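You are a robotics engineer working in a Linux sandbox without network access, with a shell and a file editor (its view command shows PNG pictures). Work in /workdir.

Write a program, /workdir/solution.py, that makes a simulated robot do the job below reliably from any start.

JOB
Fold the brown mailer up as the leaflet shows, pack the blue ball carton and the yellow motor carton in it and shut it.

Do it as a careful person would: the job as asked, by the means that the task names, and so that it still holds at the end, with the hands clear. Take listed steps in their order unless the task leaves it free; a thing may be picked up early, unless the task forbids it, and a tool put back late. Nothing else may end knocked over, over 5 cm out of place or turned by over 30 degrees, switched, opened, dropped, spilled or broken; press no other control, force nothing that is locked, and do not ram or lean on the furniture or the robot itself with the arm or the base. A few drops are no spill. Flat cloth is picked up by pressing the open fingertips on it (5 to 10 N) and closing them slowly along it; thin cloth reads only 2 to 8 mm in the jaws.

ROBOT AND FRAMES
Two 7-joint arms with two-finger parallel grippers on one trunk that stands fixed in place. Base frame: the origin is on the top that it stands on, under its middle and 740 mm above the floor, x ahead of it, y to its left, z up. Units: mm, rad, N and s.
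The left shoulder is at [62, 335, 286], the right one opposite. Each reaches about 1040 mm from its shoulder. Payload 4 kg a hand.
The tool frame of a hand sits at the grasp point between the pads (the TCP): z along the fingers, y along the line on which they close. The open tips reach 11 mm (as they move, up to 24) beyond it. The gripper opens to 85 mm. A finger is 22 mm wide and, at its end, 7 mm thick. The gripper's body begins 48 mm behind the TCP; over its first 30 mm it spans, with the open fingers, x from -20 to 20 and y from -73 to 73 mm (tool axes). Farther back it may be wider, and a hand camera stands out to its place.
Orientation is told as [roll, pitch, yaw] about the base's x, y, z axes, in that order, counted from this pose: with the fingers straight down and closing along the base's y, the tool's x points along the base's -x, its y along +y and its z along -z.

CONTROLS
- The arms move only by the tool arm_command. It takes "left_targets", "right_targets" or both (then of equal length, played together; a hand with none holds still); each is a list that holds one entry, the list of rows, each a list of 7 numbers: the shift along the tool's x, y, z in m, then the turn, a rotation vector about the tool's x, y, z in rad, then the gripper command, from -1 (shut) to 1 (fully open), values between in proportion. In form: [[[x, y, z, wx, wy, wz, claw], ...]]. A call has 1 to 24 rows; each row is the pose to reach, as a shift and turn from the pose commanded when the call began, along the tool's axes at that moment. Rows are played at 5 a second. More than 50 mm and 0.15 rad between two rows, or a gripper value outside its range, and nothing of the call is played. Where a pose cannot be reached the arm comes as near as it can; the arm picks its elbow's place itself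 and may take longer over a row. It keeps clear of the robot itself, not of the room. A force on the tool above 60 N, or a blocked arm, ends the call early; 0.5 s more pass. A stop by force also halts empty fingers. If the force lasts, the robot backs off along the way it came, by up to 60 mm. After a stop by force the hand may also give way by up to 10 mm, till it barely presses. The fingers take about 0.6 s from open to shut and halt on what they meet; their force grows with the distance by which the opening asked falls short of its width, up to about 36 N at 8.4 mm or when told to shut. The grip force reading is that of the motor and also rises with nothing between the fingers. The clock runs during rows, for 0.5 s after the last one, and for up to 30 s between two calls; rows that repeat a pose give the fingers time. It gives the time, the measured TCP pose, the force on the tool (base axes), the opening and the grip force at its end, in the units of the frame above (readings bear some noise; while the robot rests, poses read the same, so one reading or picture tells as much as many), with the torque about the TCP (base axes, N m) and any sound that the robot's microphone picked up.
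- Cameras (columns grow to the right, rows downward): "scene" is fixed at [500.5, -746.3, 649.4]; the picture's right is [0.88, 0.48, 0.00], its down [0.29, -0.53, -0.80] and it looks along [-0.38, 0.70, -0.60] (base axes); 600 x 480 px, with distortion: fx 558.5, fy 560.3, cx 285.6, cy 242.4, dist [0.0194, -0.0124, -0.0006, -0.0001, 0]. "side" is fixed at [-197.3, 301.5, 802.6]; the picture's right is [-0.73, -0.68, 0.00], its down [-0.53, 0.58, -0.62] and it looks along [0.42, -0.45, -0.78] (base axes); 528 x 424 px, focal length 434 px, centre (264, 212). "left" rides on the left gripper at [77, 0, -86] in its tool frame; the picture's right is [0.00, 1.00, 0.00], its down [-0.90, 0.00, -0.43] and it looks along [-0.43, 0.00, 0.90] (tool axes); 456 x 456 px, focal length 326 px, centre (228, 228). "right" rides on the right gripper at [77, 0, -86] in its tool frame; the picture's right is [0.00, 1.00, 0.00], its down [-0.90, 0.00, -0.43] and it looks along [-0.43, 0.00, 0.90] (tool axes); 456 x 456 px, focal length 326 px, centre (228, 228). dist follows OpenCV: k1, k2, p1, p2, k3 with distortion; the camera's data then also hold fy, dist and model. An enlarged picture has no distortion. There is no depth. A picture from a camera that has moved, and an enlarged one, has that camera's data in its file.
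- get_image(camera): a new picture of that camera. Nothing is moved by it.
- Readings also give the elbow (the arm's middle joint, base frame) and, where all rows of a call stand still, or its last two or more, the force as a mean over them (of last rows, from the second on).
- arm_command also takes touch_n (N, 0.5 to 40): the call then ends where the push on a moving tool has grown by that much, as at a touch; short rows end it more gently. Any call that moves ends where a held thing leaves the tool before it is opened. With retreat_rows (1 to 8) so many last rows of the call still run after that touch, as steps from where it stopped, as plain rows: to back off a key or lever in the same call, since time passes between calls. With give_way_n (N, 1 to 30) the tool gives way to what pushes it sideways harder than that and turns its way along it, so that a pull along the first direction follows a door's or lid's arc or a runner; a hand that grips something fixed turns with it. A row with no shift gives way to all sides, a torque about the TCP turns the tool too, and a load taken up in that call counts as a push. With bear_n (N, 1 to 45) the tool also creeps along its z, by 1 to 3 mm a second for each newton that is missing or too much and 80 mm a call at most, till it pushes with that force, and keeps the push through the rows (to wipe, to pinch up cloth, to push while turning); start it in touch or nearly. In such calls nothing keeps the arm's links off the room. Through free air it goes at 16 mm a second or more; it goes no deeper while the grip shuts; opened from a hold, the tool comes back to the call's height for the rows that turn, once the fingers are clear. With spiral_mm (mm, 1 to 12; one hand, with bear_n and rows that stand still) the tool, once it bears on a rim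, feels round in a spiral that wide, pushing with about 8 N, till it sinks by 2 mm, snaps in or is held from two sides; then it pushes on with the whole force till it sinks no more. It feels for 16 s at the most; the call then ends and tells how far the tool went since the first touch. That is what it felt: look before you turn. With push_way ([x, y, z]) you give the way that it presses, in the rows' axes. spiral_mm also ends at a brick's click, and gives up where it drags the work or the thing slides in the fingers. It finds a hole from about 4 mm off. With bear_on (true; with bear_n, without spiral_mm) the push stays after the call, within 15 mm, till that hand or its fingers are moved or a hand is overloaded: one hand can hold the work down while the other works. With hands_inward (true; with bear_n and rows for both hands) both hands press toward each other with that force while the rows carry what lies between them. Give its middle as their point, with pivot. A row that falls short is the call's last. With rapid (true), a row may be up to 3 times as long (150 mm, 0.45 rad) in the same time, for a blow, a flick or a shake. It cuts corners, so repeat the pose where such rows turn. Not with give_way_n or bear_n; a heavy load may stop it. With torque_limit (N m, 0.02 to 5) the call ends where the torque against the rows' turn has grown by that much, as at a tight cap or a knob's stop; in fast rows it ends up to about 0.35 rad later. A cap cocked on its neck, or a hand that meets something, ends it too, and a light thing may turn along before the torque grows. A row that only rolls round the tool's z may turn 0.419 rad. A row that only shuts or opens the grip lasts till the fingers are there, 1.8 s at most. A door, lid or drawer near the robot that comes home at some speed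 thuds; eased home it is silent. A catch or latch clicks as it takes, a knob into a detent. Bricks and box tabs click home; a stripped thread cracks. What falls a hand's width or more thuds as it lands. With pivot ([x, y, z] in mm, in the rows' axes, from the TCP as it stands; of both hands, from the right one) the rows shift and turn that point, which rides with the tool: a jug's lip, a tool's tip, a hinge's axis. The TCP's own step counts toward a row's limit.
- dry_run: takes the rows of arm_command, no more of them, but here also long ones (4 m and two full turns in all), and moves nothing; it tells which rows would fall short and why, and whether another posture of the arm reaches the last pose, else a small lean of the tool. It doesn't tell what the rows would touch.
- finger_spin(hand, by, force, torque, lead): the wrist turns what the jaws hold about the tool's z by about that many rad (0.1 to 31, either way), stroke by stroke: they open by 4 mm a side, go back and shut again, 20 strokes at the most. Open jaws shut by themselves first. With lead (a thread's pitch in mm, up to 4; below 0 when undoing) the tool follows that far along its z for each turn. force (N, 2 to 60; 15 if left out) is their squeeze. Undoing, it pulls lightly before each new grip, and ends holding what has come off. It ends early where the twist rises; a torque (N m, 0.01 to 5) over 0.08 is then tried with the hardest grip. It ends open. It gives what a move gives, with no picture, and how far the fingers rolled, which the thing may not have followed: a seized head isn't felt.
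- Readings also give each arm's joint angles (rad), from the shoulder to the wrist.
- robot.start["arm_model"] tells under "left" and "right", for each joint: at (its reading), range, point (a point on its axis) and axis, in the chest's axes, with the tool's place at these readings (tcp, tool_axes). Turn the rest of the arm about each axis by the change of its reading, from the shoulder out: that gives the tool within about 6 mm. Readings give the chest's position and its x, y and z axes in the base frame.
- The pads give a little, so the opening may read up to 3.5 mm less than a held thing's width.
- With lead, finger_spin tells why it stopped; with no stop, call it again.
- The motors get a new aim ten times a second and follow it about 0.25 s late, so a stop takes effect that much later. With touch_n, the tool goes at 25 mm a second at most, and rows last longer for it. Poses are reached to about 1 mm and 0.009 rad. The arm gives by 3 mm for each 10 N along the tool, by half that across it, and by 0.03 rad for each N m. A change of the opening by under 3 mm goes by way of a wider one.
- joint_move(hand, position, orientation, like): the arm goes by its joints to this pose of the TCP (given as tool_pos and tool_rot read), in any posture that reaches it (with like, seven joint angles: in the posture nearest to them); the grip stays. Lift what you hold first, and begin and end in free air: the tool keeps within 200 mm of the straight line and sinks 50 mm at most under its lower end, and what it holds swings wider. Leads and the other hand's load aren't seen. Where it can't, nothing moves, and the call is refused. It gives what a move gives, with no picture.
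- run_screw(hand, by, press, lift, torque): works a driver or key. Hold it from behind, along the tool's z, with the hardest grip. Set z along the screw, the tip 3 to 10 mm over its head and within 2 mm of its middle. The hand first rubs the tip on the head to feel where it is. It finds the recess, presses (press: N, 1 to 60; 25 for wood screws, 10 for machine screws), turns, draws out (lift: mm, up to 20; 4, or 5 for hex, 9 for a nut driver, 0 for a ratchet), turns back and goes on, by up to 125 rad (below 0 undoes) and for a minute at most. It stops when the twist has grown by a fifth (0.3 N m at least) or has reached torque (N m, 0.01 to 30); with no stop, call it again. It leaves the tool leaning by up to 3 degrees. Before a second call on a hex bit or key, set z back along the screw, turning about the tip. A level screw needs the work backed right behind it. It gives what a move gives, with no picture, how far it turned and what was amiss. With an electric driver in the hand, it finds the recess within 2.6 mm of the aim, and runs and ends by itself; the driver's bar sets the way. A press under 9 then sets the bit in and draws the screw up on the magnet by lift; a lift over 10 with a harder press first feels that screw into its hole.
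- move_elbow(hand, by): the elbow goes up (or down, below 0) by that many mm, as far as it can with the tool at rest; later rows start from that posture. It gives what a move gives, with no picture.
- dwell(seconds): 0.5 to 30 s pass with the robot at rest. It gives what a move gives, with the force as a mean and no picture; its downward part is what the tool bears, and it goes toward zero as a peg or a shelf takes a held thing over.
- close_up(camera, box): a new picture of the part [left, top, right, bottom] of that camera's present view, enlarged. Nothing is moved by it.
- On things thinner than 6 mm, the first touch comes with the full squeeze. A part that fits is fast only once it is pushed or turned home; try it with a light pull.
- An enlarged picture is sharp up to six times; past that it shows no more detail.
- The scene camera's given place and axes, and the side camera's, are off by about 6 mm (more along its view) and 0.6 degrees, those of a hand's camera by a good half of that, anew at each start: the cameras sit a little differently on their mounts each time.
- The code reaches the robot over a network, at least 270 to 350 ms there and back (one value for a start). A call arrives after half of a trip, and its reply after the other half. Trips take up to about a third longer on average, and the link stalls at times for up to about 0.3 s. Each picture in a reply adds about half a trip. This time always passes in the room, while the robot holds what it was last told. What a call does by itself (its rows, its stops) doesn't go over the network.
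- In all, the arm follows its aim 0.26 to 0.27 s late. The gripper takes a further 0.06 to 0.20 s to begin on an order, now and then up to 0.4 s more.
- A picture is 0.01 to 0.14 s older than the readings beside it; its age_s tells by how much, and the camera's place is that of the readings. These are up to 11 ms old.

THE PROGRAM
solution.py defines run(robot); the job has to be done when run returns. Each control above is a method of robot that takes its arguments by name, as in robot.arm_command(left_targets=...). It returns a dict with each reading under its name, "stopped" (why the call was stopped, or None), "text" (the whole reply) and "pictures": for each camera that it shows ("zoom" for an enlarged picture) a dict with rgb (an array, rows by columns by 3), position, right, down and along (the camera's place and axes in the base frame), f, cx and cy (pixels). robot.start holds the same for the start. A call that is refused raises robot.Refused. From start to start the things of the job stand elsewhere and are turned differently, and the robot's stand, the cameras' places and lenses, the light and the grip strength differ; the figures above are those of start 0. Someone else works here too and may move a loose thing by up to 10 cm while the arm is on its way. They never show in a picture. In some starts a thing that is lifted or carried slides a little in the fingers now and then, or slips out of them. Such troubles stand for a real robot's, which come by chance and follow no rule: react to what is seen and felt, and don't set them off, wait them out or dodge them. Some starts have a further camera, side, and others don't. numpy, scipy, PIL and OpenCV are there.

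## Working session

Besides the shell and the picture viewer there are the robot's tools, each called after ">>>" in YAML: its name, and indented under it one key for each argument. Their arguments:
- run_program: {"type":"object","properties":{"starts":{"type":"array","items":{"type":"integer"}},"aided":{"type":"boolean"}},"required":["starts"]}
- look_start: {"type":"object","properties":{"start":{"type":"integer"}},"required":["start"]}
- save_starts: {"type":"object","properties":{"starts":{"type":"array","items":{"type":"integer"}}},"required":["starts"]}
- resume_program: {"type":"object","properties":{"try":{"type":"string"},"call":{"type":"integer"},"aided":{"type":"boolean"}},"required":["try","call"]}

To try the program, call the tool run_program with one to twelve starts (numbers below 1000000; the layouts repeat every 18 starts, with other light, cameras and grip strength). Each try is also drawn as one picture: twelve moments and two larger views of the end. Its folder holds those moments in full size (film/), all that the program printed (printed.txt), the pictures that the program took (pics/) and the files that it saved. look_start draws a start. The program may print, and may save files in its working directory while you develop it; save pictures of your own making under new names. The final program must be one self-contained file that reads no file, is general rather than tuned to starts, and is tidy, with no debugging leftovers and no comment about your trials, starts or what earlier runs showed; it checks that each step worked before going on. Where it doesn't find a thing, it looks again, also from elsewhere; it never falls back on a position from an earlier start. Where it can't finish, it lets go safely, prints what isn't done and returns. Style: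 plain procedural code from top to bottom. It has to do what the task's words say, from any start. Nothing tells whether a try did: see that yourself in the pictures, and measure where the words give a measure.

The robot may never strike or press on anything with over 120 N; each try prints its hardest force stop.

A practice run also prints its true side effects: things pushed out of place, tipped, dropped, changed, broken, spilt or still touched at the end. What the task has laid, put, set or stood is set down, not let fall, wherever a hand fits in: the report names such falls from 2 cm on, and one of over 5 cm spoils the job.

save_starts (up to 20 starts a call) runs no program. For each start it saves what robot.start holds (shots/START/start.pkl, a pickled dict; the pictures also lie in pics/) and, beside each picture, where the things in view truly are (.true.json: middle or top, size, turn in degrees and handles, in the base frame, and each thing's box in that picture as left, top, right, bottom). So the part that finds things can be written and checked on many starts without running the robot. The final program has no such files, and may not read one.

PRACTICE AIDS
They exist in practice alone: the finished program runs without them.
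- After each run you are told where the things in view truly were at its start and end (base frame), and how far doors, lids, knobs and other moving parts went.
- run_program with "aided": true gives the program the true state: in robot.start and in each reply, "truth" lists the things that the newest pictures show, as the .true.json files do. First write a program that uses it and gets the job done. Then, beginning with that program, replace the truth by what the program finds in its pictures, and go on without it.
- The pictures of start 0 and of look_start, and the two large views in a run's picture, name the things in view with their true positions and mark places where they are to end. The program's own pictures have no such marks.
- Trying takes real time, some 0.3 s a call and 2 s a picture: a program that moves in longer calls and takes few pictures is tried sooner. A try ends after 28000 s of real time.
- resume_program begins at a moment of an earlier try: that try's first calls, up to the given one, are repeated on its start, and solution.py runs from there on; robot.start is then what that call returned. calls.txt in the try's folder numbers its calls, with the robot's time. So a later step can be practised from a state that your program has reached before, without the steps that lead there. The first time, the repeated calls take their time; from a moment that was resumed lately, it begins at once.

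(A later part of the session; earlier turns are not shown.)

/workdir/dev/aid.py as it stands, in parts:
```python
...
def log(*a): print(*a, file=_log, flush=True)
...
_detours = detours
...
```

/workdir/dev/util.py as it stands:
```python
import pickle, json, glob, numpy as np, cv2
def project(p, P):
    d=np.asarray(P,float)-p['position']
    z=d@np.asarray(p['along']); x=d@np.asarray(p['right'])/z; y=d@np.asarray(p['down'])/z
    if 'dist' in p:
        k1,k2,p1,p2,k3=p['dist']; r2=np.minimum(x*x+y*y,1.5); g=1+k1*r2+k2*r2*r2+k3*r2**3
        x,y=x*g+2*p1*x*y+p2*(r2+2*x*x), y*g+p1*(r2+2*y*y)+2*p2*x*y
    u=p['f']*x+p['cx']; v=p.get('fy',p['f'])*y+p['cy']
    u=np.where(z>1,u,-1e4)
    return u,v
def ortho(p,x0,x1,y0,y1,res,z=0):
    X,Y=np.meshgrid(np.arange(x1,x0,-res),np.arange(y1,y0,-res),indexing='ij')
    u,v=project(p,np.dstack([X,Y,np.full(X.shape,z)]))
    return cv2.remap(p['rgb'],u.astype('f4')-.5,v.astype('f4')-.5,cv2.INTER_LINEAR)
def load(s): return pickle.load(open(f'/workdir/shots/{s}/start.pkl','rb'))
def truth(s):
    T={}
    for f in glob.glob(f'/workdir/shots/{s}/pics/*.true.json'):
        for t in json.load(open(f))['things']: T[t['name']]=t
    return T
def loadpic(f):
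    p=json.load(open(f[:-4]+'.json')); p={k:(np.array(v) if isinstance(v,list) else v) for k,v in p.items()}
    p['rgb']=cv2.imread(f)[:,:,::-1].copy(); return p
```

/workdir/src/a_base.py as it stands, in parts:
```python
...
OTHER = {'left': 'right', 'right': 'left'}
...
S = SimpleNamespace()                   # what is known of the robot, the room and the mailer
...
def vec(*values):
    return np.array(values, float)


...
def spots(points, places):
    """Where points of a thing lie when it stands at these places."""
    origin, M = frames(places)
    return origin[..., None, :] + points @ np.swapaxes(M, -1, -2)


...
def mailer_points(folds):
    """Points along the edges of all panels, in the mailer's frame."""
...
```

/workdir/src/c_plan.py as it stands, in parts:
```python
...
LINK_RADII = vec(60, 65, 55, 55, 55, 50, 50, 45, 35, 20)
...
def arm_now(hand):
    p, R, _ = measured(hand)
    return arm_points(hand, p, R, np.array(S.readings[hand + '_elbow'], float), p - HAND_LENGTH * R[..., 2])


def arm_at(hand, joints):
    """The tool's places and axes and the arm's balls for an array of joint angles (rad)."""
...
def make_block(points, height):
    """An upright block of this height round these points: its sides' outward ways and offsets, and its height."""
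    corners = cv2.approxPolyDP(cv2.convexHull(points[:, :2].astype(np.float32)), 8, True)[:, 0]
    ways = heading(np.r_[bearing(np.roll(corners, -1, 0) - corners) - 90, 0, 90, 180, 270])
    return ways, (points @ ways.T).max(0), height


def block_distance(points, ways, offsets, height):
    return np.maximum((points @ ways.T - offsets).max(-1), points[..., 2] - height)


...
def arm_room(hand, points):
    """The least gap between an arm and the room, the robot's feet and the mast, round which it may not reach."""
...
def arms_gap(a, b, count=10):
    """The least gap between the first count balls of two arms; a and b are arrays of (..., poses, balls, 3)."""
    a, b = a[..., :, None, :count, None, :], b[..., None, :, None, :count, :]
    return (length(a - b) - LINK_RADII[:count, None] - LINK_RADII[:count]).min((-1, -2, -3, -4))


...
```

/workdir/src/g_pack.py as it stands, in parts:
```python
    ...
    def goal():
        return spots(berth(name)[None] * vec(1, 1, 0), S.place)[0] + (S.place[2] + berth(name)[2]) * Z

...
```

```bash
cd /workdir && cat src/g_pack.py src/h_run.py dev/aid.py dev/res.py dev/build.sh; tail -n +1 dev/t3.py
```

```text
# ---------------------------------------------------------------- the cartons

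LEANS = ((12, 1), (26, 1), (26, -1))    # tilts and camera sides with which a hand stays clear of the open lid
CARRY = 90.0


def carton_grip(name, tilt, camera, lift=0.0):
    """A grip across a carton, in its own frame, with the wrist leaning along its length."""
    _, wide, high = CARTONS[name]
    point = vec(-10 * sin(tilt), 0, TRAY_FLOOR + lift + high - 12.5 + 11 * sin(tilt))
    p, R, _ = tips(point, lean(tilt, U, camera * U), wide)
    return p, R, wide - 10


def in_mailer(place):
    """A carton's middle in the mailer's frame."""
    return unplaced((place * vec(1, 1, 0), np.eye(3), 0))[0]


def is_packed(name):
    """Looks for a carton and tells whether it lies in the mailer."""
    spot = in_mailer(find_carton(name))
    if (np.abs(spot[:2]) < (72, 40)).all():
        S.packed[name] = spot
    return name in S.packed


def berth(name):
    """The place for a carton in the mailer's frame: the yellow one goes beside the blue one, or else on it."""
    if name == 'blue':
        return vec(-26, 4, -90)
    u = S.packed['blue'][0]
    return vec(next(spot for spot in (u + 56, u - 56, u) if abs(spot) < 45 or spot == u), 4, -90)


def picks(name, place, leans):
    """The ways to pick a carton up at a place, the easiest first."""
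    found = []
    for hand, (tilt, camera), flip in product(HANDS, leans, (0, 180)):
        path = [above(carton_grip(name, tilt, camera)), carton_grip(name, tilt, camera, 50)]
        (margin,), (swivel,), (balls,) = ease_at(hand, path, [place + flip * Z], swivels=(0, -20, 20, -45, 45, -70, 70))
        found.append(SimpleNamespace(hand=hand, lean=(tilt, camera), place=place + flip * Z, margin=margin,
                                     swivel=swivel, balls=balls))
    return sorted(found, key=lambda pick: -pick.margin)


def check_carton(name, hand):
    if abs(width(hand) - CARTONS[name][1] + 1.5) > 5:
        raise Failed(f'the {name} carton is not in the fingers')


def pick_up(name, pick):
    """Looks at a carton once more from just above it, grips it and lifts it."""
    hand, grip, wide = pick.hand, carton_grip(name, *pick.lean), CARTONS[name][1]
    park(OTHER[hand], pick.balls)
    travel(hand, placed(opened(shifted(grip, 130 * Z), wide + 20), pick.place), pick.swivel)
    found = fit([take_view(hand)], name, pick.place, {}, {}, (12, 8, 5, 4))
    if found.share < 0.3 or apart(found.place, pick.place) > 25:
        raise Failed(f'the {name} carton has been moved')
    pick.place = found.place
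    low = placed(grip, pick.place)
    glide(hand, [opened(shifted(low, 30 * Z), wide + 20)], step=25)
    if glide(hand, [opened(low, wide + 20)], step=4, touch_n=6) and measured(hand)[0][2] > low[0][2] + 5:
        raise Failed(f'the fingers came down on something beside the {name} carton')
    glide(hand, [opened(S.aim[hand], wide + 4)] + [opened(S.aim[hand], grip[2])] * 3)
    check_carton(name, hand)
    S.carrier = hand
    glide(hand, [shifted(low, 10 * Z), shifted(low, CARRY * Z)], step=15)
    check_carton(name, hand)


def carry(name, pick, goal):
    """Carries a carton low over the bench and round the lid, or high over everything if there is no such way."""
    def over_bench(places):
        return edge_distance(places * vec(1, 1, 0), S.edges) - 15

    hand, grip = pick.hand, carton_grip(name, *pick.lean, CARRY)
    start, points = place_in(hand, grip), spots(mailer_points(S.folds), S.place)
    S.blocks['lid'] = make_block(points[points[:, 2] > 70], 225)
    chart = explore(start, 30, over_bench, {(hand, name): [grip]}, (hand, name))
    del S.blocks['lid']
    reached = chart.places[np.isfinite(chart.cost[1])]
    end = reached[np.argmin(apart(reached, goal))]
    places = np.vstack([start] + [leg[1][1:-1] for leg in legs_to(chart, end, (hand, name))] + [goal])
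    _, swivels, balls = ease_at(hand, [above(grip), grip], places)
    park(OTHER[hand], np.vstack(balls))
    if apart(end, goal) < 70:
        lead(hand, [placed(grip, place) for place in places[1:]], 35)
    else:
        travel(hand, placed(grip, goal), swivels[-1])
    check_carton(name, hand)


def set_down(name, pick, place, most):
    """Lowers a carton until it rests, and lets go unless that is more than most mm above the bench."""
    hand, low = pick.hand, placed(carton_grip(name, *pick.lean), place)
    glide(hand, [shifted(low, (CARRY - 10) * Z)], step=15)
    if not glide(hand, [shifted(low, -10 * Z)], step=4, touch_n=5) or measured(hand)[0][2] > low[0][2] + most:
        glide(hand, [shifted(low, CARRY * Z)], step=15)
        raise Failed(f'the {name} carton did not come to rest where it should')
    rest = opened(S.aim[hand], CARTONS[name][1] + 7)
    S.carrier, S.cartons[name] = None, place
    glide(hand, [rest] * 3)
    glide(hand, [shifted(rest, 20 * Z), shifted(rest, 160 * Z)], step=20)


def move_carton(name, pick, goal):
    """Takes a carton to the place that goal() tells. If that fails with the carton in hand, it is taken back."""
    pick_up(name, pick)
    try:
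        carry(name, pick, goal())
        look(quick=True)
        set_down(name, pick, goal(), 25)
    except Failed:
        if S.carrier and width(pick.hand) > CARTONS[name][1] - 7:
            carry(name, pick, pick.place)
            set_down(name, pick, pick.place, 60)
        raise


def pack(name):
    """Puts a carton in the open mailer and checks that it lies there."""
    def goal():
        return spots(berth(name)[None] * vec(1, 1, 0), S.place)[0] + (S.place[2] + berth(name)[2]) * Z

    let_go()
    if is_packed(name):
        return
    options = picks(name, S.cartons[name], LEANS)
    options = [pick for pick in options if pick.margin > max(min(options[0].margin - 8, 25), -15)]
    if not options:
        raise Failed(f'no hand reaches the {name} carton')
    plan = arrange([way_of(workers=(pick.hand,), work={k: [placed(carton_grip(name, *pick.lean), berth(name))]})
                    for k, pick in enumerate(options)])
    let_go()
    move_carton(name, options[plan.key['work']], goal)
    if not is_packed(name):
        raise Failed(f'the {name} carton is not in the mailer')


# ---------------------------------------------------------------- the job

def back_off():
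    """Lets go and takes both hands up, each first back along its fingers, the holding one last."""
    for hand in sorted(HANDS, key=lambda hand: hand == S.holder):
        S.aim[hand] = p, R, opening = measured(hand)
        if p[2] < CLEAR - 30:
            try:
                if width(hand) > max(opening, 0) + 0.8:
                    set_grip(hand, width(hand) + 16)
                glide(hand, [shifted(S.aim[hand], -50 * R[:, 2])], step=12)
                rise(hand)
            except (Failed, S.robot.Refused) as trouble:
                print(f'The {hand} hand could not back off: {trouble}')
    S.holder = S.grip = S.carrier = None
    try:
        stand_clear()
    except (Failed, S.robot.Refused) as trouble:
        print(f'The hands could not stand clear: {trouble}')


def persist(step, *arguments):
    """Does a step. After a failure it lets go, looks again and starts anew, elsewhere if an arm was blocked."""
    S.shunned = []
    for attempts_left in range(4, -1, -1):
        try:
            if attempts_left < 4 and step is not survey:
                look([name for name in fold_leeway() if name[0] != 'inner' and (name not in ('lid', 'flap') or step is shut_lid)])
            return step(*arguments)
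        except (Failed, S.robot.Refused) as trouble:
            if isinstance(trouble, Blocked):
                S.shunned.append(S.place)
            back_off()
            if not attempts_left:
                raise Failed(trouble)
            print(f'Trying again, since {trouble}.')


def begin(robot):
    S.robot, S.readings, S.model, S.clicks = robot, dict(robot.start), robot.start['arm_model'], 0
    S.holder = S.grip = S.carrier = None
    S.place, S.folds, S.locked, S.cartons, S.packed = vec(250, 0, 90), dict(FLAT), [], {}, {}
    S.blocks, S.walls = {}, [(Z, 5000.0)]
    S.aim = {hand: (None, None, min(width(hand), 85.0)) for hand in HANDS}
    S.aim = {hand: measured(hand) for hand in HANDS}
    S.mounts = {name: np.zeros(len(MOUNT_LEEWAY)) for name in robot.start['pictures']}
    S.casts = {name: np.zeros(2, np.float32) for name in S.mounts}
    for name, picture in robot.start['pictures'].items():
        balance([view_of(name, picture)])


JOB = (('finding the blank', survey), ('raising the front wall', raise_front), ('raising the back wall', raise_back),
       ('folding in the first two ears', fold_ears), ('folding in the other two ears', fold_ears),
       ('locking the first side wall', roll_side), ('locking the other side wall', roll_side),
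       ('packing the blue carton', pack, 'blue'), ('packing the yellow carton', pack, 'yellow'),
       ('folding the first wing', fold_wing), ('folding the other wing', fold_wing), ('shutting the lid', shut_lid))


def run(robot):
    begin(robot)
    for done, (_, step, *arguments) in enumerate(JOB):
        try:
            persist(step, *arguments)
        except Failed as trouble:
            print(f'Stopped, since {trouble}. Not done: ' + ', '.join(entry[0] for entry in JOB[done:]) + '.')
            return
    back_off()
    print('The mailer is folded, packed and shut.')


# ================================================================ development overlay
import pickle, time, sys, traceback
np.set_printoptions(suppress=True, precision=1, linewidth=220)
_log = open('log.txt', 'w'); _T = {}; _N = [0, time.time(), 0]; _call = call
def log(*a): print(*a, file=_log, flush=True)
_NAMES = {'front wall': 'front', 'back wall': 'back', 'lid': 'lid', 'tuck flap': 'flap'}
for _w, _s in (('right', 1), ('left', -1)):
    for _a, _b in (('front ear',) * 2, ('back ear',) * 2, ('outer wall', 'outer'), ('wall top', 'top'), ('inner wall', 'inner'), ('lid wing', 'wing')):
        _NAMES[f'{_w} {_a}'] = (_b, _s)
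def _note(r):
    for t in r.get('truth') or []: _T[t['name'].replace('brown mailer ', '')] = t
def _short(k): return k if isinstance(k, str) else '+-'[k[1] < 0] + ''.join(w[0] for w in k[0].split())
def true_folds(): return {k: _T[n]['now'] for n, k in _NAMES.items() if n in _T}
def true_place():
    t = _T.get('brown mailer'); return None if t is None else vec(*t['centre'][:2], t['yaw'])
def state():
    if 'brown mailer' not in _T: return ''
    t = _T['brown mailer']
    return ' '.join(f'{_short(k)}={a:.0f}' for k, a in true_folds().items() if abs(a) >= 2) + f' @{t["centre"][0]:.0f},{t["centre"][1]:.0f},{t["yaw"]:.0f}' + (f' tilt{t["tilt"]}' if t['tilt'] else '')
def call(control, **kw):
    try: r = _call(control, **kw)
    except S.robot.Refused as e:
        _N[0] += 1; log(f'#{_N[0]} REFUSED {control} {kw.get("hand")} {str(e)[:300]}'); raise
    _N[0] += 1; _note(r)
    h = kw.get('hand') or ('left' if 'left_targets' in kw else 'right' if 'right_targets' in kw else None)
    who = [f.name for f in traceback.extract_stack()[-7:-1] if f.name not in ('glide', 'work', '<module>', 'run', 'persist', '_persist')]
    line = f'#{_N[0]} {time.time()-_N[1]:.0f}/{S.readings["time_s"]:.0f} {control[:5]} {">".join(who[-3:])}'
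    if h and hasattr(S, 'place'):
        p, R, _ = unplaced(measured(h)); M = frames(S.place)[1]
        line += f' {h[0]} tip{(p + R[:, 2] * tip_length(width(h))).round().astype(int)} F{M.T @ S.readings[h + "_contact_force"]} w{width(h)} q{np.array(S.readings[h + "_joint angles"])}'
    extra = [l[:260] for l in r['text'].split('\n') if l and not l.startswith(('left_', 'right_', 'time_s', 'chest', 'left joints', 'right joints', 'stopped in'))]
    if control not in ('get_image', 'close_up'): log(line, state(), (r.get('stopped') or '')[:90], extra or '')
    return r
def keep(tag, views, **more):
    _N[2] += 1
    views = [{**vars(v), 'rgb': cv2.imencode('.png', v.rgb)[1]} for v in views]
    views = [{k: x for k, x in v.items() if k in ('name', 'rgb', 'eye', 'R', 'focal', 'centre', 'dist', 'balls')} for v in views]
    pickle.dump(dict(tag=tag, views=views, truth=dict(_T), true_folds=true_folds(), true_place=true_place(), n=_N[0],
                     readings={k: v for k, v in S.readings.items() if k not in ('pictures', 'truth', 'text')},
                     S={k: v for k, v in vars(S).items() if k not in ('robot', 'readings', 'views', 'room')}, **more), open(f'look{_N[2]:03}.pkl', 'wb'))
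_choose = choose
def choose(ways, places, effort):
    t = time.time(); plans = p = _choose(ways, places, effort)
    log(f'  choose {len(places)} {time.time()-t:.1f}s', p.place, 'side', p.side, f'margin {p.margin:.0f} score {p.score:.0f}', p.hand, p.key, {k: float(v) for k, v in p.swivel.items()})
    return plans
_detours = detours
def detours(hand, goal):
    r = _detours(hand, goal)
    if r[0]: log('  detour', hand, vec(*S.readings[hand + '_joint angles']), r[0][0][2], goal, r[0][0][0].round())
    return r
def report(tag): print(f'#{_N[0]} t{S.readings["time_s"]:.0f} {tag}', end='; '); log('==', tag, f'rt={time.time()-_N[1]:.0f}', state())
_begin, _persist, _match, _look, _map, _find, _search, _back_off = begin, persist, match_mailer, look, map_bench, find_carton, search, back_off
CHEAT = False
def begin(robot): _note(robot.start); _begin(robot)
def persist(step, *a):
    try: _persist(step, *a)
    except Failed: raise
    except Exception:
        log(traceback.format_exc()); raise
    report(step.__name__)
    pickle.dump({k: v for k, v in vars(S).items() if k not in ('robot', 'readings')}, open(f'state{_N[0]:03}.pkl', 'wb'))
def back_off():
    log('!! back_off', repr(sys.exc_info()[1])); _back_off()
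def _errors(place, folds):
    tf = true_folds(); bad = {_short(k): f'{folds.get(k, 0):.0f}/{a:.0f}' for k, a in tf.items() if abs(folds.get(k, 0) - a) > 6}
    return wrap(place - true_place()), bad
def match_mailer(views, unsure):
    t = time.time(); keep(traceback.extract_stack()[-4].name, views, unsure=list(unsure)); r = _match(views, unsure)
    log(f'  look{_N[2]:03} {[v.name[:2] for v in views]} {r.good}/{r.count} doubt {r.doubt:.1f} {time.time()-t:.1f}s', *(_errors(r.place, r.folds) if _T else ()))
    return r
def look(unsure=(), quick=False):
    try: _look(unsure, quick)
    except Failed:
        if not (_T and CHEAT): raise
        log('  MISS failed'); print('MISS', end='; '); S.place = true_place(); S.folds.update(true_folds())
    if _T:
        e, _ = _errors(S.place, S.folds); tf = true_folds()
        if apart(e, 0 * e) > 7 or any(abs(S.folds.get(k, 0) - tf.get(k, 0)) > 20 for k in unsure if k in tf):
            log('  MISS', e); print('MISS', end='; ')
            if CHEAT: S.place = true_place(); S.folds.update(tf)
def map_bench(views):
    keep('survey', views); _map(views)
    log('  room', [(round(float(bearing(w))), round(float(o))) for w, o in S.edges], len(S.walls), [(b[2], b[1][-4:].round()) for b in S.blocks.values()], _errors(S.place, {}) if _T else S.place)
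    log('  mounts', {k: v.round(1).tolist() for k, v in S.mounts.items()})
_CN = {'blue': 'blue ball carton', 'yellow': 'yellow motor carton'}
def search(views, kind):
    r = _search(views, kind)
    if kind in _CN and len(views) < 12: keep('carton', views, kind=kind)
    t = _T.get(_CN.get(kind, 'brown mailer'))
    log(f'  search {kind} look{_N[2]:03}', len(views), r and f'{r.place} {r.good}/{r.count} doubt {r.doubt:.1f}', t and (t['centre'], t['yaw'], t['tilt']))
    return r
"""res.py RUNDIR CALL JOBINDEX : writes dev/resume.py, an overlay that restores the state saved at that call."""
import sys, base64
run, n, k = sys.argv[1], int(sys.argv[2]), int(sys.argv[3])
import pickle; model = pickle.load(open('/workdir/shots/0/start.pkl', 'rb'))['arm_model']
blob = base64.b64encode(open(f'/workdir/runs/{run}/state{n:03}.pkl', 'rb').read()).decode()
open('/workdir/dev/resume.py', 'w').write(f'''
import base64
def begin(robot):
    _note(robot.start); vars(S).update(pickle.loads(base64.b64decode({blob!r}))); S.robot, S.readings = robot, dict(robot.start); _N[0] = {n}; S.model = {model!r}
JOB = JOB[{k}:]
''')
#!/bin/sh
cd /workdir; cat src/*.py "$@" > solution.py; python3 -m py_compile solution.py
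"""Offline dry run of the planning: true places stand in for vision."""
import sys,time,os; sys.path.insert(0,'/workdir/dev')
import fake
os.makedirs('/tmp/t3_'+sys.argv[1],exist_ok=True); os.chdir('/tmp/t3_'+sys.argv[1]); exec(open('/workdir/solution.py').read())
import util
def survey():
    S.place=true_place(); S.folds=dict(FLAT); ty=vec(*_T['blue ball carton']['centre'])
    for h in HANDS: pan(h)
    front={4:-45,6:-45,13:-45,11:180,15:180}.get(LAYOUT,0)
    off={0:362,1:380,2:363,3:375,4:330,5:365,6:373,7:355,8:360,9:320,10:405,11:130,12:360,13:350,14:365,15:130,16:420,17:410}[LAYOUT]
    w=heading(front+vec(0,90,180,270)); o=ty@w[1]+260
    S.edges=list(zip(w,[off,o,800-off,1260-o])); S.walls=S.edges[1:3]
    S.cartons={k:vec(*_T[n]['centre'][:2],_T[n]['yaw']) for k,n in _CN.items()}
    S.blocks={0:make_block(spots(grid((-65,65),(-85,85),[0]),(S.cartons['blue']+S.cartons['yellow'])/2),25)}
    if LAYOUT==11: S.blocks[1]=make_block(np.array([(290,150,0),(400,-265,0),(660,-330,0),(660,190,0)],float),270)
    elif LAYOUT==15: S.blocks[1]=make_block(np.array([(345,90,0),(345,-340,0),(660,-400,0),(660,150,0)],float),270)
    else: S.blocks[1]=make_block(spots(grid((-210,210),(0,250),[0]),vec(*(S.place[:2]+(off-S.place[:2]@w[0,:2]-450)*w[0,:2]),front+90)),270)
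    maps=pickle.load(open('/workdir/dev/maps.pkl','rb'))
    if LAYOUT in maps: S.edges,S.walls,S.blocks=maps[LAYOUT]
def look(unsure=(),quick=False): pass
def find_carton(name): return S.cartons[name]
def fit(views,kind,place,*a): return SimpleNamespace(share=1,place=place)
def check_carton(*a): pass
_lock=lock_side
def lock_side(*a): _lock(*a); return True
_sd=set_down
def set_down(name,pick,place,most): S.carrier,S.cartons[name]=None,place; rise(pick.hand)
_arr=arrange
def arrange(ways):
    a=S.place; p=_arr(ways); print(f'[{p.margin:.0f}'+(f' @{S.place[0]:.0f},{S.place[1]:.0f},{wrap(S.place[2]):.0f}' if a is not S.place else '')+']',end=''); return p
def report(tag): print(tag[:7],end=' ')
JOB=(('s',survey),)+JOB[1:]
for LAYOUT in map(int,sys.argv[1:]):
    _T.clear(); _N[1]=time.time(); print(LAYOUT,end=' '); f=fake.Fake(LAYOUT,globals()); run(f); print('   ',round(f.t),round(time.time()-_N[1]))
```

```bash
cd /workdir && sh dev/build.sh dev/aid.py && for n in 0 11 12 13 15; do echo "== $n"; grep -c detour /tmp/t3_$n/log.txt; grep detour /tmp/t3_$n/log.txt | head -12; done; cat /tmp/q16.py; cat dev/q4.py dev/q11.py dev/fake.py
```

```text
== 0
0
== 11
6
  detour right [-1.5  0.1  0.1  1.8 -0.   1.2 -1.6] [ 0.8 -2.   0.5  2.  -0.7  0.9  0.4] [ 2.5 -0.  -0.   1.7 -0.   1.5  2.6] [ -58. -553.  657.]
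  detour right [2.6 0.1 0.  1.9 0.2 1.6 0.4] [ 0.7 -1.  -0.   1.4 -0.9  2.   1.4] [-0.8  0.3 -0.   1.4  0.   1.4 -0. ] [-182. -232.  602.]
  detour right [-0.8  0.3 -0.   1.4  0.   1.4 -0. ] [ 1.  -0.9  0.6  1.5 -1.4  1.9  1.2] [ 2.5  0.1 -0.   1.8 -0.   1.3  0.6] [ -89. -350.  809.]
  detour right [ 2.2 -0.1 -0.   2.  -0.   1.3  0.4] [ 0.4 -1.1 -0.   1.5 -1.   2.   1.4] [-0.8  0.3 -0.   1.4  0.   1.4 -0. ] [-209. -188.  589.]
  detour left [-0.3  0.5 -0.   1.5 -0.3  1.8 -0.4] [ 0.4  0.1 -0.5  0.8  0.6  2.   1.8] [ 0.9  0.6 -0.5  1.1  0.4  1.3  2.6] [411. 190. 621.]
  detour right [ 1.8 -0.2 -0.   2.1 -0.   1.3 -1.4] [ 1.1 -0.8  0.1  1.9  0.1  1.2 -0.6] [ 0.5 -0.2 -0.   1.3  0.   0.7 -0. ] [ 233. -198.  500.]
== 12
== 13
== 15
9
  detour right [-0.5  0.3 -0.   1.4  0.   1.4 -0. ] [ 0.5 -1.1 -1.   1.6  0.1  1.5  0.1] [ 2.6 -0.  -0.   1.9 -0.   1.3  0.5] [ -67. -128.  512.]
  detour right [ 2.5  0.4 -0.   1.5  0.   1.8  0. ] [ 2.9 -0.4  0.7  2.  -0.2  1.5  1.7] [ 2.2 -0.   0.   1.9 -0.1  1.4  2.5] [ -80. -207.  376.]
  detour right [ 2.2 -0.1 -0.   2.   0.1  1.4  0.7] [ 0.3 -0.8  0.5  1.8  0.3  2.   0.7] [-0.8  0.3 -0.   1.4  0.   1.4 -0. ] [  62. -464.  408.]
  detour left [-1.6  0.3  0.   1.4 -0.   1.4  0. ] [ 1.5 -0.6 -0.6  2.2  0.2  0.9 -0.2] [2.6 0.  0.  2.  0.2 1.5 0.4] [-39.  85. 376.]
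  detour left [ 2.6  0.  -0.   2.   0.2  1.5  0.4] [ 0.7 -0.9  0.6  1.5 -1.3  2.   1.2] [-1.6  0.3  0.   1.4 -0.   1.4  0. ] [-86. 296. 760.]
  detour right [ 1.   0.7  0.   1.1 -0.6  1.7 -1. ] [ 1.1  0.5  0.   1.  -0.5  1.7  0.4] [ 1.5  0.6  0.   1.1 -0.2  1.5  1.8] [141. 170. 400.]
  detour right [ 1.2  0.5  0.   1.3  0.2  0.9 -0.5] [ 0.8 -0.   0.6  1.8  0.7  1.3 -1.1] [ 0.2  0.3  1.   1.7  0.1  1.5 -2.3] [ 435. -456.  415.]
  detour right [1.3 0.4 0.  1.4 0.3 1.  2.3] [1.  0.5 1.  1.3 0.5 1.6 0.3] [ 0.7  0.3  1.3  1.9  0.1  1.5 -2.4] [ 497. -392.  469.]
  detour right [ 0.8  0.7 -0.   1.  -0.4  1.3 -2. ] [ 1.1  0.5 -0.4  1.2  0.5  1.3 -0.5] [ 1.3  0.5 -0.6  1.6  1.2  1.3  1.2] [296. 186. 336.]
exec(open('/workdir/dev/q11.py').read())
d=restore('runs/039_start29/look001.pkl'); map_bench(d['views']); S.shunned=[]; S.folds=dict(FLAT); S.folds['front']=82
im,px=topmap(d,1.5)
S.place=vec(-63,-169,-93); S.holder=S.grip=None
ways=ways_of(raise_back)
key=[k for k in S.blocks if isinstance(k,tuple)][0]; w,o,h=S.blocks[key]
places=grid(range(-110,680,15),range(-700,500,15),range(-180,180,8))
for extra in (0,15,30,300):
    S.blocks[key]=(w,o-extra,h)
    pl=places[footing(places)>8]
    for name,sel in (('left',pl[:,1]>100),('mid',(np.abs(pl[:,1])<=260)&(pl[:,0]<50)),('right',(pl[:,1]<100)&(pl[:,0]>=50))):
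        p=choose(ways,pl[sel],np.zeros(sel.sum())); print(extra,name,explain(p))
        if extra==0:
            for q in spots(mailer_points(S.folds),p.place): cv2.circle(im,px(q),1,(0,255,255),-1)
cv2.imwrite('/tmp/a.png',im[:,:,::-1])
exec(open('/workdir/dev/vl.py').read())
def restore(f):
    d=load_look(f); vars(S).update(d['S']); S.readings=d['readings']
    for v in d['views']: v.tint-=S.casts[v.name]
    return d
import json
def pic(run, name):
    j=json.load(open(f'runs/{run}/pics/{name}.json')); j['rgb']=cv2.imread(f'runs/{run}/pics/{name}.png')[:,:,::-1].copy()
    v=view_of(name.split('_')[1], j); v.balls=FIXTURES; return v
def topmap(d, k=2.2):
    """Top view: x up, y left."""
    xs=np.arange(800,-400,-k); ys=np.arange(900,-1000,-k); cells=grid(xs,ys,[0]); acc=[]
    for v in d['views']:
        at=pixels(v,cells); ok=framed(v,at)&(((cells-v.eye)@v.R[:,2])>50)
        c=read(v.rgb,at).astype(float); c[~ok]=np.nan; acc.append(c.astype(np.float32))
    import warnings; warnings.simplefilter('ignore')
    im=np.nan_to_num(np.nanmedian(acc,0)).reshape(len(xs),len(ys),3).astype(np.uint8).copy()
    px=lambda p: (int((900-p[1])/k),int((800-p[0])/k))
    for b in S.blocks.values():
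        m=(block_distance(cells,*b)<0).reshape(im.shape[:2]).astype(np.uint8); cv2.drawContours(im,cv2.findContours(m,0,1)[0],-1,(255,0,0),1)
    m=(edge_distance(cells,S.edges)>0).reshape(im.shape[:2]).astype(np.uint8); cv2.drawContours(im,cv2.findContours(m,0,1)[0],-1,(0,255,0),1)
    t=d['truth'].get('mailer leaflet')
    if t: cv2.polylines(im,[np.array([px(p) for p in spots(np.array([(u,v,0.) for u,v in rectangle(-210,210,-96,96)]),tplace(t))])],True,(255,255,0),1)
    for p,r in (((0,0),65),((60,330),55),((60,-330),55)): cv2.circle(im,px(p),int(r/k),(0,0,255),1)
    return im,px
exec(open('/workdir/dev/q4.py').read())
def easel(place):
    ways,offs,h=make_block(spots(np.array([(u,v,0.) for u,v in rectangle(-210,210,-96,96)]),place),270)
    o,M=frames(place); n=-cos(26)*M[:,1]+sin(26)*Z
    return np.vstack([ways,n]),np.r_[offs,(o-96*M[:,1])@n],h
def setup(n):
    d=restore(f'runs/038_start{n}/look001.pkl'); map_bench(d['views']); S.shunned=[]; S.folds=dict(FLAT)
    S.blocks={k:b for k,b in S.blocks.items() if b[2]<100}; S.blocks['l']=easel(tplace(d['truth']['mailer leaflet'])); return d
class Got(Exception): pass
def ways_of(step):
    global arrange
    keep=arrange
    def grab(ways): raise Got(ways)
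    arrange=grab
    try: step()
    except Got as g: return g.args[0]
    finally: arrange=keep
def explain(p):
    w=p.way; pl=p.place[None]
    return f"{p.place} s{p.side} m{p.margin:.0f} sup{support(w.on_bench,pl)[0]+15:.0f} mov{points_room(w.moving,pl)[0]+5:.0f} "+' '.join(f"{k}:{p.hand[k][0]}{p.key[k]}={ease_at(p.hand[k],sample(p.path[k],9),pl)[0][0]:.0f}" for k in p.path)
"""A kinematic stand-in for the robot, to catch coding errors offline."""
import pickle, numpy as np
from scipy.spatial.transform import Rotation
class Fake:
    class Refused(Exception): pass
    def __init__(s, n, G):
        s.start = pickle.load(open(f'/workdir/shots/{n}/start.pkl', 'rb')); s.G = G; s.r = dict(s.start); s.t = 0
        import util; s.start['truth'] = list(util.truth(n).values()); s.cmd = {}
    def pose(s, h): return np.array(s.r[h + '_tool_pos'], float), Rotation.from_euler('xyz', s.r[h + '_tool_rot']).as_matrix() @ s.G['DOWN']
    def put(s, h, p, R):
        s.r[h + '_tool_pos'] = list(p); s.r[h + '_tool_rot'] = list(Rotation.from_matrix(R @ s.G['DOWN']).as_euler('xyz'))
        q, e, _ = s.G['posture'](h, np.array(p), R, 0.0); s.r[h + '_elbow'] = list(e); s.r[h + '_joint angles'] = list(q)
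    def out(s, dt, stopped=None):
        s.t += dt; s.r.update(time_s=s.t, text='', stopped=stopped); s.r.pop('truth', None); return dict(s.r)
    def joint_move(s, hand, position, orientation, like):
        s.put(hand, position, Rotation.from_euler('xyz', orientation).as_matrix() @ s.G['DOWN']); s.r[hand + '_joint angles'] = like; return s.out(3)
    def arm_command(s, **kw):
        for h in ('left', 'right'):
            if h + '_targets' in kw:
                rows = kw[h + '_targets'][0]; r = np.array(rows[-1]); p, R = s.pose(h)
                s.put(h, p + R @ r[:3] * 1000, R @ Rotation.from_rotvec(r[3:6]).as_matrix()); s.r[h + '_grip_width'] = max(2.8, (r[6] + 1) * 42.5)
                s.r[h + '_contact_force'] = [0, 0, kw.get('bear_n', 0)]
        return s.out(len(rows) / 5 + 1.2, 'touch' if kw.get('touch_n') == 2 else None)
    def dwell(s, seconds): return s.out(seconds)
    def move_elbow(s, **kw): return s.out(2)
    def get_image(s, camera):
        p = dict(s.start['pictures'][camera])
        if camera in ('left', 'right'):
            q, R = s.pose(camera); C = R @ s.G['EYE_AXES']; p.update(position=q + R @ s.G['EYE'], right=C[:, 0], down=C[:, 1], along=C[:, 2])
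        return {**s.out(.5), 'pictures': {camera: p}}grep: /tmp/t3_12/log.txt: No such file or directory
grep: /tmp/t3_12/log.txt: No such file or directory
grep: /tmp/t3_13/log.txt: No such file or directory
grep: /tmp/t3_13/log.txt: No such file or directory
```

```bash
cd /workdir && cat > /tmp/dbg_det.py <<'EOF'

def detours(hand, goal):
    r = _detours(hand, goal)
    if r[0]:
        start = vec(*S.readings[hand + '_joint angles'])
        def rooms(path):
            p, R, balls = arm_at(hand, path); mailer = spots(mailer_points(S.folds), S.place)
            return np.array([arm_room(hand, balls), arms_gap(balls[:, None], arm_now(OTHER[hand])[None]) - 15,
                   (block_distance(balls, *make_block(mailer, mailer[:, 2].max())) - LINK_RADII).min(-1), p[..., 2] - p[[0, -1], 2].min() + 60]).min(1).round()
        log('  detour', hand, start, r[0][0][2], goal, r[0][0][0].round(), 'direct', rooms(np.linspace(start, goal, 17)), 'via', rooms(np.vstack([np.linspace(start, r[0][0][2], 9), np.linspace(r[0][0][2], goal, 9)])), 'other', S.aim[OTHER[hand]][0].round(), 'from', S.aim[hand][0].round(), 'to', arm_at(hand, goal[None])[0][0].round(), [f.name for f in traceback.extract_stack()[-6:-2]])
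    return r
EOF
sh dev/build.sh dev/aid.py /tmp/dbg_det.py && (python3 dev/t3.py 11 & python3 dev/t3.py 15; wait); grep detour /tmp/t3_11/log.txt /tmp/t3_15/log.txt -h
```

```text
11 survey [30 @-63,-169,-93]raise_f [6 @279,335,24]raise_b [35 @219,245,39]fold_ea [32 @279,-295,129]fold_ea [27]roll_si [41 @279,-325,114]roll_si [38]pack [24]pack [45 @279,-235,99]fold_wi [41 @39,-175,24]fold_wi [31 @219,-175,174]shut_li The mailer is folded, packed and shut.
    922 27
15 survey [32 @-59,-208,-92]raise_f [35 @301,134,-11]raise_b [36 @241,134,19]fold_ea [37 @-29,134,-176]fold_ea [45 @301,254,49]roll_si [38 @301,314,64]roll_si [39 @301,314,49]pack [45 @301,284,34]pack [40 @301,254,79]fold_wi [41 @331,314,109]fold_wi [36 @331,254,109]shut_li The mailer is folded, packed and shut.
    1023 40
  detour right [-1.5  0.1  0.1  1.8 -0.   1.2 -1.6] [ 0.8 -2.   0.5  2.  -0.7  0.9  0.4] [ 2.5 -0.  -0.   1.7 -0.   1.5  2.6] [ -58. -553.  657.] direct [ -17. -101.  267.   60.] via [ 65.  24. 136.  60.] other [ 173. -160.  380.] from [  62. -676.  278.] to [-188. -161.  380.] ['persist', 'persist', 'survey', 'pan']
  detour right [2.6 0.1 0.  1.9 0.2 1.6 0.4] [ 0.7 -1.  -0.   1.4 -0.9  2.   1.4] [-0.8  0.3 -0.   1.4  0.   1.4 -0. ] [-182. -232.  602.] direct [-56.  77. 274.  60.] via [ 37. 269. 274.  60.] other [320. 180. 340.] from [ -80. -174.  300.] to [ 358. -626.  340.] ['enter', 'approach', 'park', 'travel']
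  detour right [-0.8  0.3 -0.   1.4  0.   1.4 -0. ] [ 1.  -0.9  0.6  1.5 -1.4  1.9  1.2] [ 2.5  0.1 -0.   1.8 -0.   1.3  0.6] [ -89. -350.  809.] direct [ -48. -104.  273.   60.] via [ 13.  47. 273.  60.] other [ -38. -170.   13.] from [ 357. -627.  340.] to [-197. -133.  300.] ['persist', 'raise_front', 'enter', 'approach']
  detour right [ 2.2 -0.1 -0.   2.  -0.   1.3  0.4] [ 0.4 -1.1 -0.   1.5 -1.   2.   1.4] [-0.8  0.3 -0.   1.4  0.   1.4 -0. ] [-209. -188.  589.] direct [-37.  82. 213.  60.] via [ 13. 269. 213.  60.] other [320. 180. 340.] from [ -98. -111.  300.] to [ 358. -626.  340.] ['take_hold', 'approach', 'park', 'travel']
  detour left [-0.3  0.5 -0.   1.5 -0.3  1.8 -0.4] [ 0.4  0.1 -0.5  0.8  0.6  2.   1.8] [ 0.9  0.6 -0.5  1.1  0.4  1.3  2.6] [411. 190. 621.] direct [-24. 101.  50.  31.] via [ 94. 101.  58.  60.] other [ 350. -408.  340.] from [384. 352. 300.] to [ 283. -205.  303.] ['fold_ears', 'hold_front', 'take_hold', 'approach']
  detour right [ 1.8 -0.2 -0.   2.1 -0.   1.3 -1.4] [ 1.1 -0.8  0.1  1.9  0.1  1.2 -0.6] [ 0.5 -0.2 -0.   1.3  0.   0.7 -0. ] [ 233. -198.  500.] direct [ 64. -54.  54.  60.] via [40. 21. 54. 60.] other [198. -87. 300.] from [  14. -118.  300.] to [475. -89. 799.] ['take_hold', 'approach', 'park', 'travel']
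  detour right [-0.5  0.3 -0.   1.4  0.   1.4 -0. ] [ 0.5 -1.1 -1.   1.6  0.1  1.5  0.1] [ 2.6 -0.  -0.   1.9 -0.   1.3  0.5] [ -67. -128.  512.] direct [-35. -89. 273.  60.] via [ 16.   7. 273.  60.] other [ -20. -213.   13.] from [ 424. -540.  340.] to [-194. -175.  300.] ['persist', 'raise_front', 'enter', 'approach']
  detour right [ 2.5  0.4 -0.   1.5  0.   1.8  0. ] [ 2.9 -0.4  0.7  2.  -0.2  1.5  1.7] [ 2.2 -0.   0.   1.9 -0.1  1.4  2.5] [ -80. -207.  376.] direct [-10. 334. 213.  60.] via [  0. 295. 213.  60.] other [320. 180. 340.] from [-177. -163.  300.] to [-117. -145.  300.] ['arrange_folded', 'slide', 'take_hold', 'approach']
  detour right [ 2.2 -0.1 -0.   2.   0.1  1.4  0.7] [ 0.3 -0.8  0.5  1.8  0.3  2.   0.7] [-0.8  0.3 -0.   1.4  0.   1.4 -0. ] [  62. -464.  408.] direct [-31. 100. 213.  60.] via [ 18. 256. 213.  60.] other [320. 180. 340.] from [ -59. -124.  300.] to [ 358. -626.  340.] ['take_hold', 'approach', 'park', 'travel']
  detour left [-1.6  0.3  0.   1.4 -0.   1.4  0. ] [ 1.5 -0.6 -0.6  2.2  0.2  0.9 -0.2] [2.6 0.  0.  2.  0.2 1.5 0.4] [-39.  85. 376.] direct [-21. 111.  54.  60.] via [ 40. 159.  54.  60.] other [ 320. -180.  340.] from [ 60. 750. 340.] to [-62. 189. 300.] ['arrange_folded', 'slide', 'take_hold', 'approach']
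  detour left [ 2.6  0.  -0.   2.   0.2  1.5  0.4] [ 0.7 -0.9  0.6  1.5 -1.3  2.   1.2] [-1.6  0.3  0.   1.4 -0.   1.4  0. ] [-86. 296. 760.] direct [ -23. -104.   54.   60.] via [39. 72. 54. 60.] other [164. 167. 300.] from [-61. 183. 300.] to [ 61. 750. 340.] ['take_hold', 'approach', 'park', 'travel']
  detour right [ 1.   0.7  0.   1.1 -0.6  1.7 -1. ] [ 1.1  0.5  0.   1.  -0.5  1.7  0.4] [ 1.5  0.6  0.   1.1 -0.2  1.5  1.8] [141. 170. 400.] direct [-6. 56. 46. 52.] via [18. 49. 54. 60.] other [ 60. 750. 340.] from [164. 167. 300.] to [ 57. 197. 300.] ['arrange_folded', 'slide', 'take_hold', 'approach']
  detour right [ 1.2  0.5  0.   1.3  0.2  0.9 -0.5] [ 0.8 -0.   0.6  1.8  0.7  1.3 -1.1] [ 0.2  0.3  1.   1.7  0.1  1.5 -2.3] [ 435. -456.  415.] direct [-21.  97.  48.  37.] via [56. 97. 55. 60.] other [466. 439. 340.] from [303. 235. 300.] to [ 278. -528.  296.] ['pack', 'move_carton', 'pick_up', 'travel']
  detour right [1.3 0.4 0.  1.4 0.3 1.  2.3] [1.  0.5 1.  1.3 0.5 1.6 0.3] [ 0.7  0.3  1.3  1.9  0.1  1.5 -2.4] [ 497. -392.  469.] direct [  6. 103.  48.  46.] via [ 37. 103.  54.  60.] other [320. 480. 340.] from [283. 207. 300.] to [ 268. -448.  296.] ['pack', 'move_carton', 'pick_up', 'travel']
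  detour right [ 0.8  0.7 -0.   1.  -0.4  1.3 -2. ] [ 1.1  0.5 -0.4  1.2  0.5  1.3 -0.5] [ 1.3  0.5 -0.6  1.6  1.2  1.3  1.2] [296. 186. 336.] direct [45. 75. -5.  0.] via [35. 80. 51. 56.] other [357. 627. 340.] from [400. 217. 300.] to [208. 204. 303.] ['persist', 'shut_lid', 'enter', 'approach']
```

```bash
cd /workdir && ls runs | tail -40 | tr '\n' ' '; echo; grep -h "back_off" runs/03[79]_*/log.txt | grep '!!' | sort | uniq -c | sort -rn; grep -l "left the tool" runs/03[79]_*/log.txt; grep -h "left the tool" runs/03[79]_*/log.txt | cut -c1-90 | awk '{print $4}' | sort | uniq -c; grep -n "MISS" runs/039_start24/log.txt
```

```text
034_start0 034_start11 034_start2 034_start6 035_start0 035_start1 035_start2 035_start4 035_start6 035_start9 036_start0 036_start1 036_start16 036_start2 036_start4 036_start6 036_start8 036_start9 037_start0 037_start16 037_start2 037_start3 037_start4 037_start5 037_start6 037_start9 038_start11 038_start15 039_start22 039_start24 039_start25 039_start27 039_start28 039_start29 039_start30 039_start31 039_start32 039_start33 039_start35 040_start28 
     12 !! back_off None
     10 !! back_off Failed('the tabs of a side wall did not click home')
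      8 !! back_off Blocked('the left hand did not get through')
      5 !! back_off Failed('the yellow carton has been moved')
      5 !! back_off Failed('the right hand did not get through')
      4 !! back_off Failed('the arms cannot reach the mailer as this step needs')
      3 !! back_off Failed('the blue carton was not found')
      2 !! back_off Failed('the blue carton has been moved')
      2 !! back_off Blocked('the left arm was stopped on its way (stopped (left hand): the arm was blocked (upper arm on something outside); the commanded pose is now the measured one)')
      1 !! back_off Blocked('the right hand did not get through')
      1 !! back_off Blocked('the right hand did not get through (stopped in row 2 (right hand): the arm was blocked (hand on something outside); the commanded pose is now the measured one)')
      1 !! back_off Blocked('the left arm was stopped on its way (stopped (left hand): the arm was blocked; the commanded pose is now the measured one)')
runs/037_start0/log.txt
runs/037_start16/log.txt
runs/037_start2/log.txt
runs/037_start3/log.txt
runs/037_start4/log.txt
runs/037_start5/log.txt
runs/037_start6/log.txt
runs/037_start9/log.txt
runs/039_start22/log.txt
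runs/039_start24/log.txt
runs/039_start25/log.txt
runs/039_start27/log.txt
runs/039_start28/log.txt
runs/039_start29/log.txt
runs/039_start30/log.txt
runs/039_start31/log.txt
runs/039_start32/log.txt
runs/039_start33/log.txt
runs/039_start35/log.txt
     19 raise_front>let_go
     10 roll_side>lock_side
      3 shut_lid
124:  MISS [ 1.6  5.8 -2.1]
```

```bash
cd /workdir && sed -n 112,130p runs/039_start24/log.txt | cut -c1-260; grep -l "has been moved" runs/03[79]_*/log.txt; for r in runs/039_*; do grep -B3 -A3 "has been moved" $r/log.txt | cut -c1-220; done | head -60
```

```text
== fold_ears rt=451 front=90 back=79 +fe=-4 +be=-23 -fe=82 -be=83 @229,-87,160
  choose 1 0.0s [ 228.5  -86.2 -200.3] side 1 margin -89 score -2808 {'work': 'right', 'hold': 'left'} {'work': 0, 'hold': (-58, -10, 1)} {'work': 20.0, 'hold': 20.0}
  choose 3820 0.5s [228.5 -86.2 -35.3] side 1 margin 37 score 24 {'work': 'right', 'hold': 'left'} {'work': 0, 'hold': (-58, -10, 1)} {'work': 0.0, 'hold': 0.0}
#139 462/301 arm_c arrange>arrange_folded>slide l tip[ 71 -38  29] F[-0.2 -0.5  0.1] w2.4 q[ 1.3  0.6 -0.1  2.1  0.6  0.5 -1.8] front=89 back=80 +fe=-4 +be=-23 -fe=82 -be=83 @226,-85,175 tilt1  
#140 464/302 arm_c arrange>arrange_folded>slide l tip[ 59 -55  28] F[-0.2 -0.4  0.1] w2.4 q[ 1.3  0.6 -0.1  2.1  0.6  0.5 -1.8] front=90 back=80 +fe=-4 +be=-23 -fe=82 -be=83 @226,-85,175  
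  look012 ['sc', 'si', 'ri'] 269/300 doubt 0.8 0.8s [-1.   1.2 -0. ] {'front': '109/90', '+be': '-0/-23'}
#144 472/306 arm_c take_hold>let_go>set_grip l tip[ 54 -54  29] F[ 0.7 -0.  -0.9] w30.0 q[ 1.3  0.6 -0.1  2.1  0.6  0.5 -1.8] front=82 back=80 +fe=-4 +be=-23 -fe=82 -be=83 @226,-85,175  
#145 473/307 arm_c slide>take_hold>let_go l tip[ 55 -54  78] F[ 0.6  0.1 -0.1] w30.0 q[ 1.2  0.5 -0.2  2.1  0.5  0.6 -1.7] front=82 back=80 +fe=-4 +be=-23 -fe=82 -be=83 @226,-85,175  
#146 474/309 arm_c take_hold>let_go>rise l tip[ 56 -52 275] F[-0.8  0.3 -0.8] w30.0 q[ 1.1  0.2 -0.3  1.7  0.2  1.2 -1.4] front=82 back=80 +fe=-4 +be=-23 -fe=82 -be=83 @226,-85,175  
#147 476/312 joint park>travel>swing_to r tip[-252  116  316] F[0.8 0.4 0.1] w0.0 q[ 0.2  0.3 -0.   1.4  0.   1.4 -0. ] front=82 back=80 +fe=-4 +be=-23 -fe=82 -be=83 @226,-85,175  
#148 482/324 joint take_hold>approach>swing_to l tip[-58 -59 276] F[-0.4 -0.4  0.2] w30.0 q[ 0.9  0.4  0.   1.4 -0.1  1.5  2.4] front=82 back=80 +fe=-4 +be=-23 -fe=82 -be=83 @226,-85,175  
  look013 ['sc', 'si', 'le', 'ri'] 299/413 doubt 0.7 0.1s [ 1.6  5.8 -2.1] {'front': '107/82', '+be': '-0/-23'}
  MISS [ 1.6  5.8 -2.1]
#153 487/328 arm_c slide>take_hold>approach l tip[-59 -59  79] F[0.  0.8 0.2] w44.1 q[ 0.9  0.6  0.   1.7 -0.2  0.9  2.5] front=82 back=80 +fe=-4 +be=-23 -fe=82 -be=83 @226,-85,175  
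#154 490/331 arm_c arrange_folded>slide>take_hold l tip[-58 -58  29] F[-0.5 -0.6  1.1] w44.1 q[ 0.9  0.7 -0.   1.8 -0.2  0.8  2.5] front=82 back=80 +fe=-4 +be=-23 -fe=82 -be=83 @226,-85,175  
#155 492/333 arm_c arrange_folded>slide>take_hold l tip[-58 -53  27] F[-0.  -0.8  0.5] w2.7 q[ 0.9  0.7 -0.   1.8 -0.2  0.8  2.5] front=90 back=79 +fe=-4 +be=-23 -fe=82 -be=83 @225,-80,173  
#156 497/336 arm_c arrange>arrange_folded>slide l tip[ 38 -67  28] F[0.3 0.  1. ] w2.7 q[ 1.2  0.5  0.2  2.3 -0.7  0.3  1.6] front=89 back=79 +fe=-4 +be=-23 -fe=82 -be=83 @227,-84,-111 tilt1  
#157 502/339 arm_c arrange>arrange_folded>slide l tip[ 43 -68  29] F[ 0.1 -0.9 -0.3] w2.7 q[ 2.   0.7  0.8  2.  -0.8  0.6 -0.1] front=89 back=80 +fe=-4 +be=-23 -fe=82 -be=83 @230,-89,-35 tilt1  
#158 503/340 arm_c arrange>arrange_folded>slide l tip[-58 -55  28] F[0.2 0.2 1.1] w2.7 q[ 2.   0.7  0.8  2.  -0.8  0.6 -0.1] front=90 back=80 +fe=-4 +be=-23 -fe=82 -be=83 @230,-89,-35  
runs/037_start6/log.txt
```

```bash
cd /workdir && for r in runs/039_*; do echo $r; grep -h "check_carton\|pick_up\|carry\|set_down" $r/log.txt | grep -o " w[0-9.]*" | tr -d '\n'; echo; done
```

```text
runs/039_start22
 w30.0 w63.8 w63.8 w63.8 w44.0 w44.0 w44.0 w44.0 w44.0 w w51.2 w51.2 w51.2 w56.4 w56.4 w56.4 w36.1 w36.1 w36.1 w36.1 w36.1 w w42.6 w42.6
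runs/039_start24
 w30.0 w64.1 w64.1 w64.1 w44.0 w44.0 w44.0 w44.0 w44.0 w w51.4 w51.4 w51.4 w56.3 w56.3 w56.3 w36.0 w36.0 w36.0 w36.0 w36.0 w w42.8 w42.8
runs/039_start25
 w0.0 w64.1 w64.1 w64.1 w44.1 w44.1 w44.1 w44.1 w44.1 w44.1 w44.1 w w51.3 w51.3 w51.3 w56.6 w56.6 w56.6 w36.3 w36.3 w36.3 w36.3 w36.3 w36.3 w36.3 w w42.6 w42.6
runs/039_start27
 w29.7 w63.9 w63.9 w63.9 w44.0 w44.0 w44.0 w44.0 w44.0 w w51.4 w51.4 w51.4 w56.3 w56.3 w56.3 w36.2 w36.2 w36.2 w36.2 w36.2 w w43.4 w43.4
runs/039_start28

runs/039_start29
 w29.8 w64.3 w64.3 w64.3 w43.8 w43.8 w43.8 w43.8 w43.8 w w51.1 w51.1 w51.1 w51.1 w55.8 w55.8 w55.8 w35.9 w35.9 w35.9 w35.9 w35.9 w w42.9 w42.9
runs/039_start30
 w30.2 w w w30.2 w w w30.2 w w w30.2 w64.1 w64.1 w64.1 w43.8 w43.8 w43.8 w w43.8 w43.8 w43.8 w w51.5 w51.5 w51.5 w64.4 w64.4 w64.4 w44.4 w44.4 w44.4 w w44.4 w44.4 w44.4 w44.4 w w51.7 w51.7
runs/039_start31

runs/039_start32
 w29.7 w64.1 w64.1 w64.1 w43.9 w43.9 w43.9 w43.9 w43.9 w w51.0 w51.0 w29.8 w55.9 w55.9 w55.9 w35.9 w35.9 w35.9 w35.9 w35.9 w w42.8 w42.8
runs/039_start33

runs/039_start35
 w29.9 w64.3 w64.3 w64.3 w44.1 w44.1 w44.1 w44.1 w44.1 w w50.9 w50.9 w0.1 w55.8 w55.8 w55.8 w35.8 w35.8 w35.8 w35.8 w35.8 w w42.9 w42.9
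```

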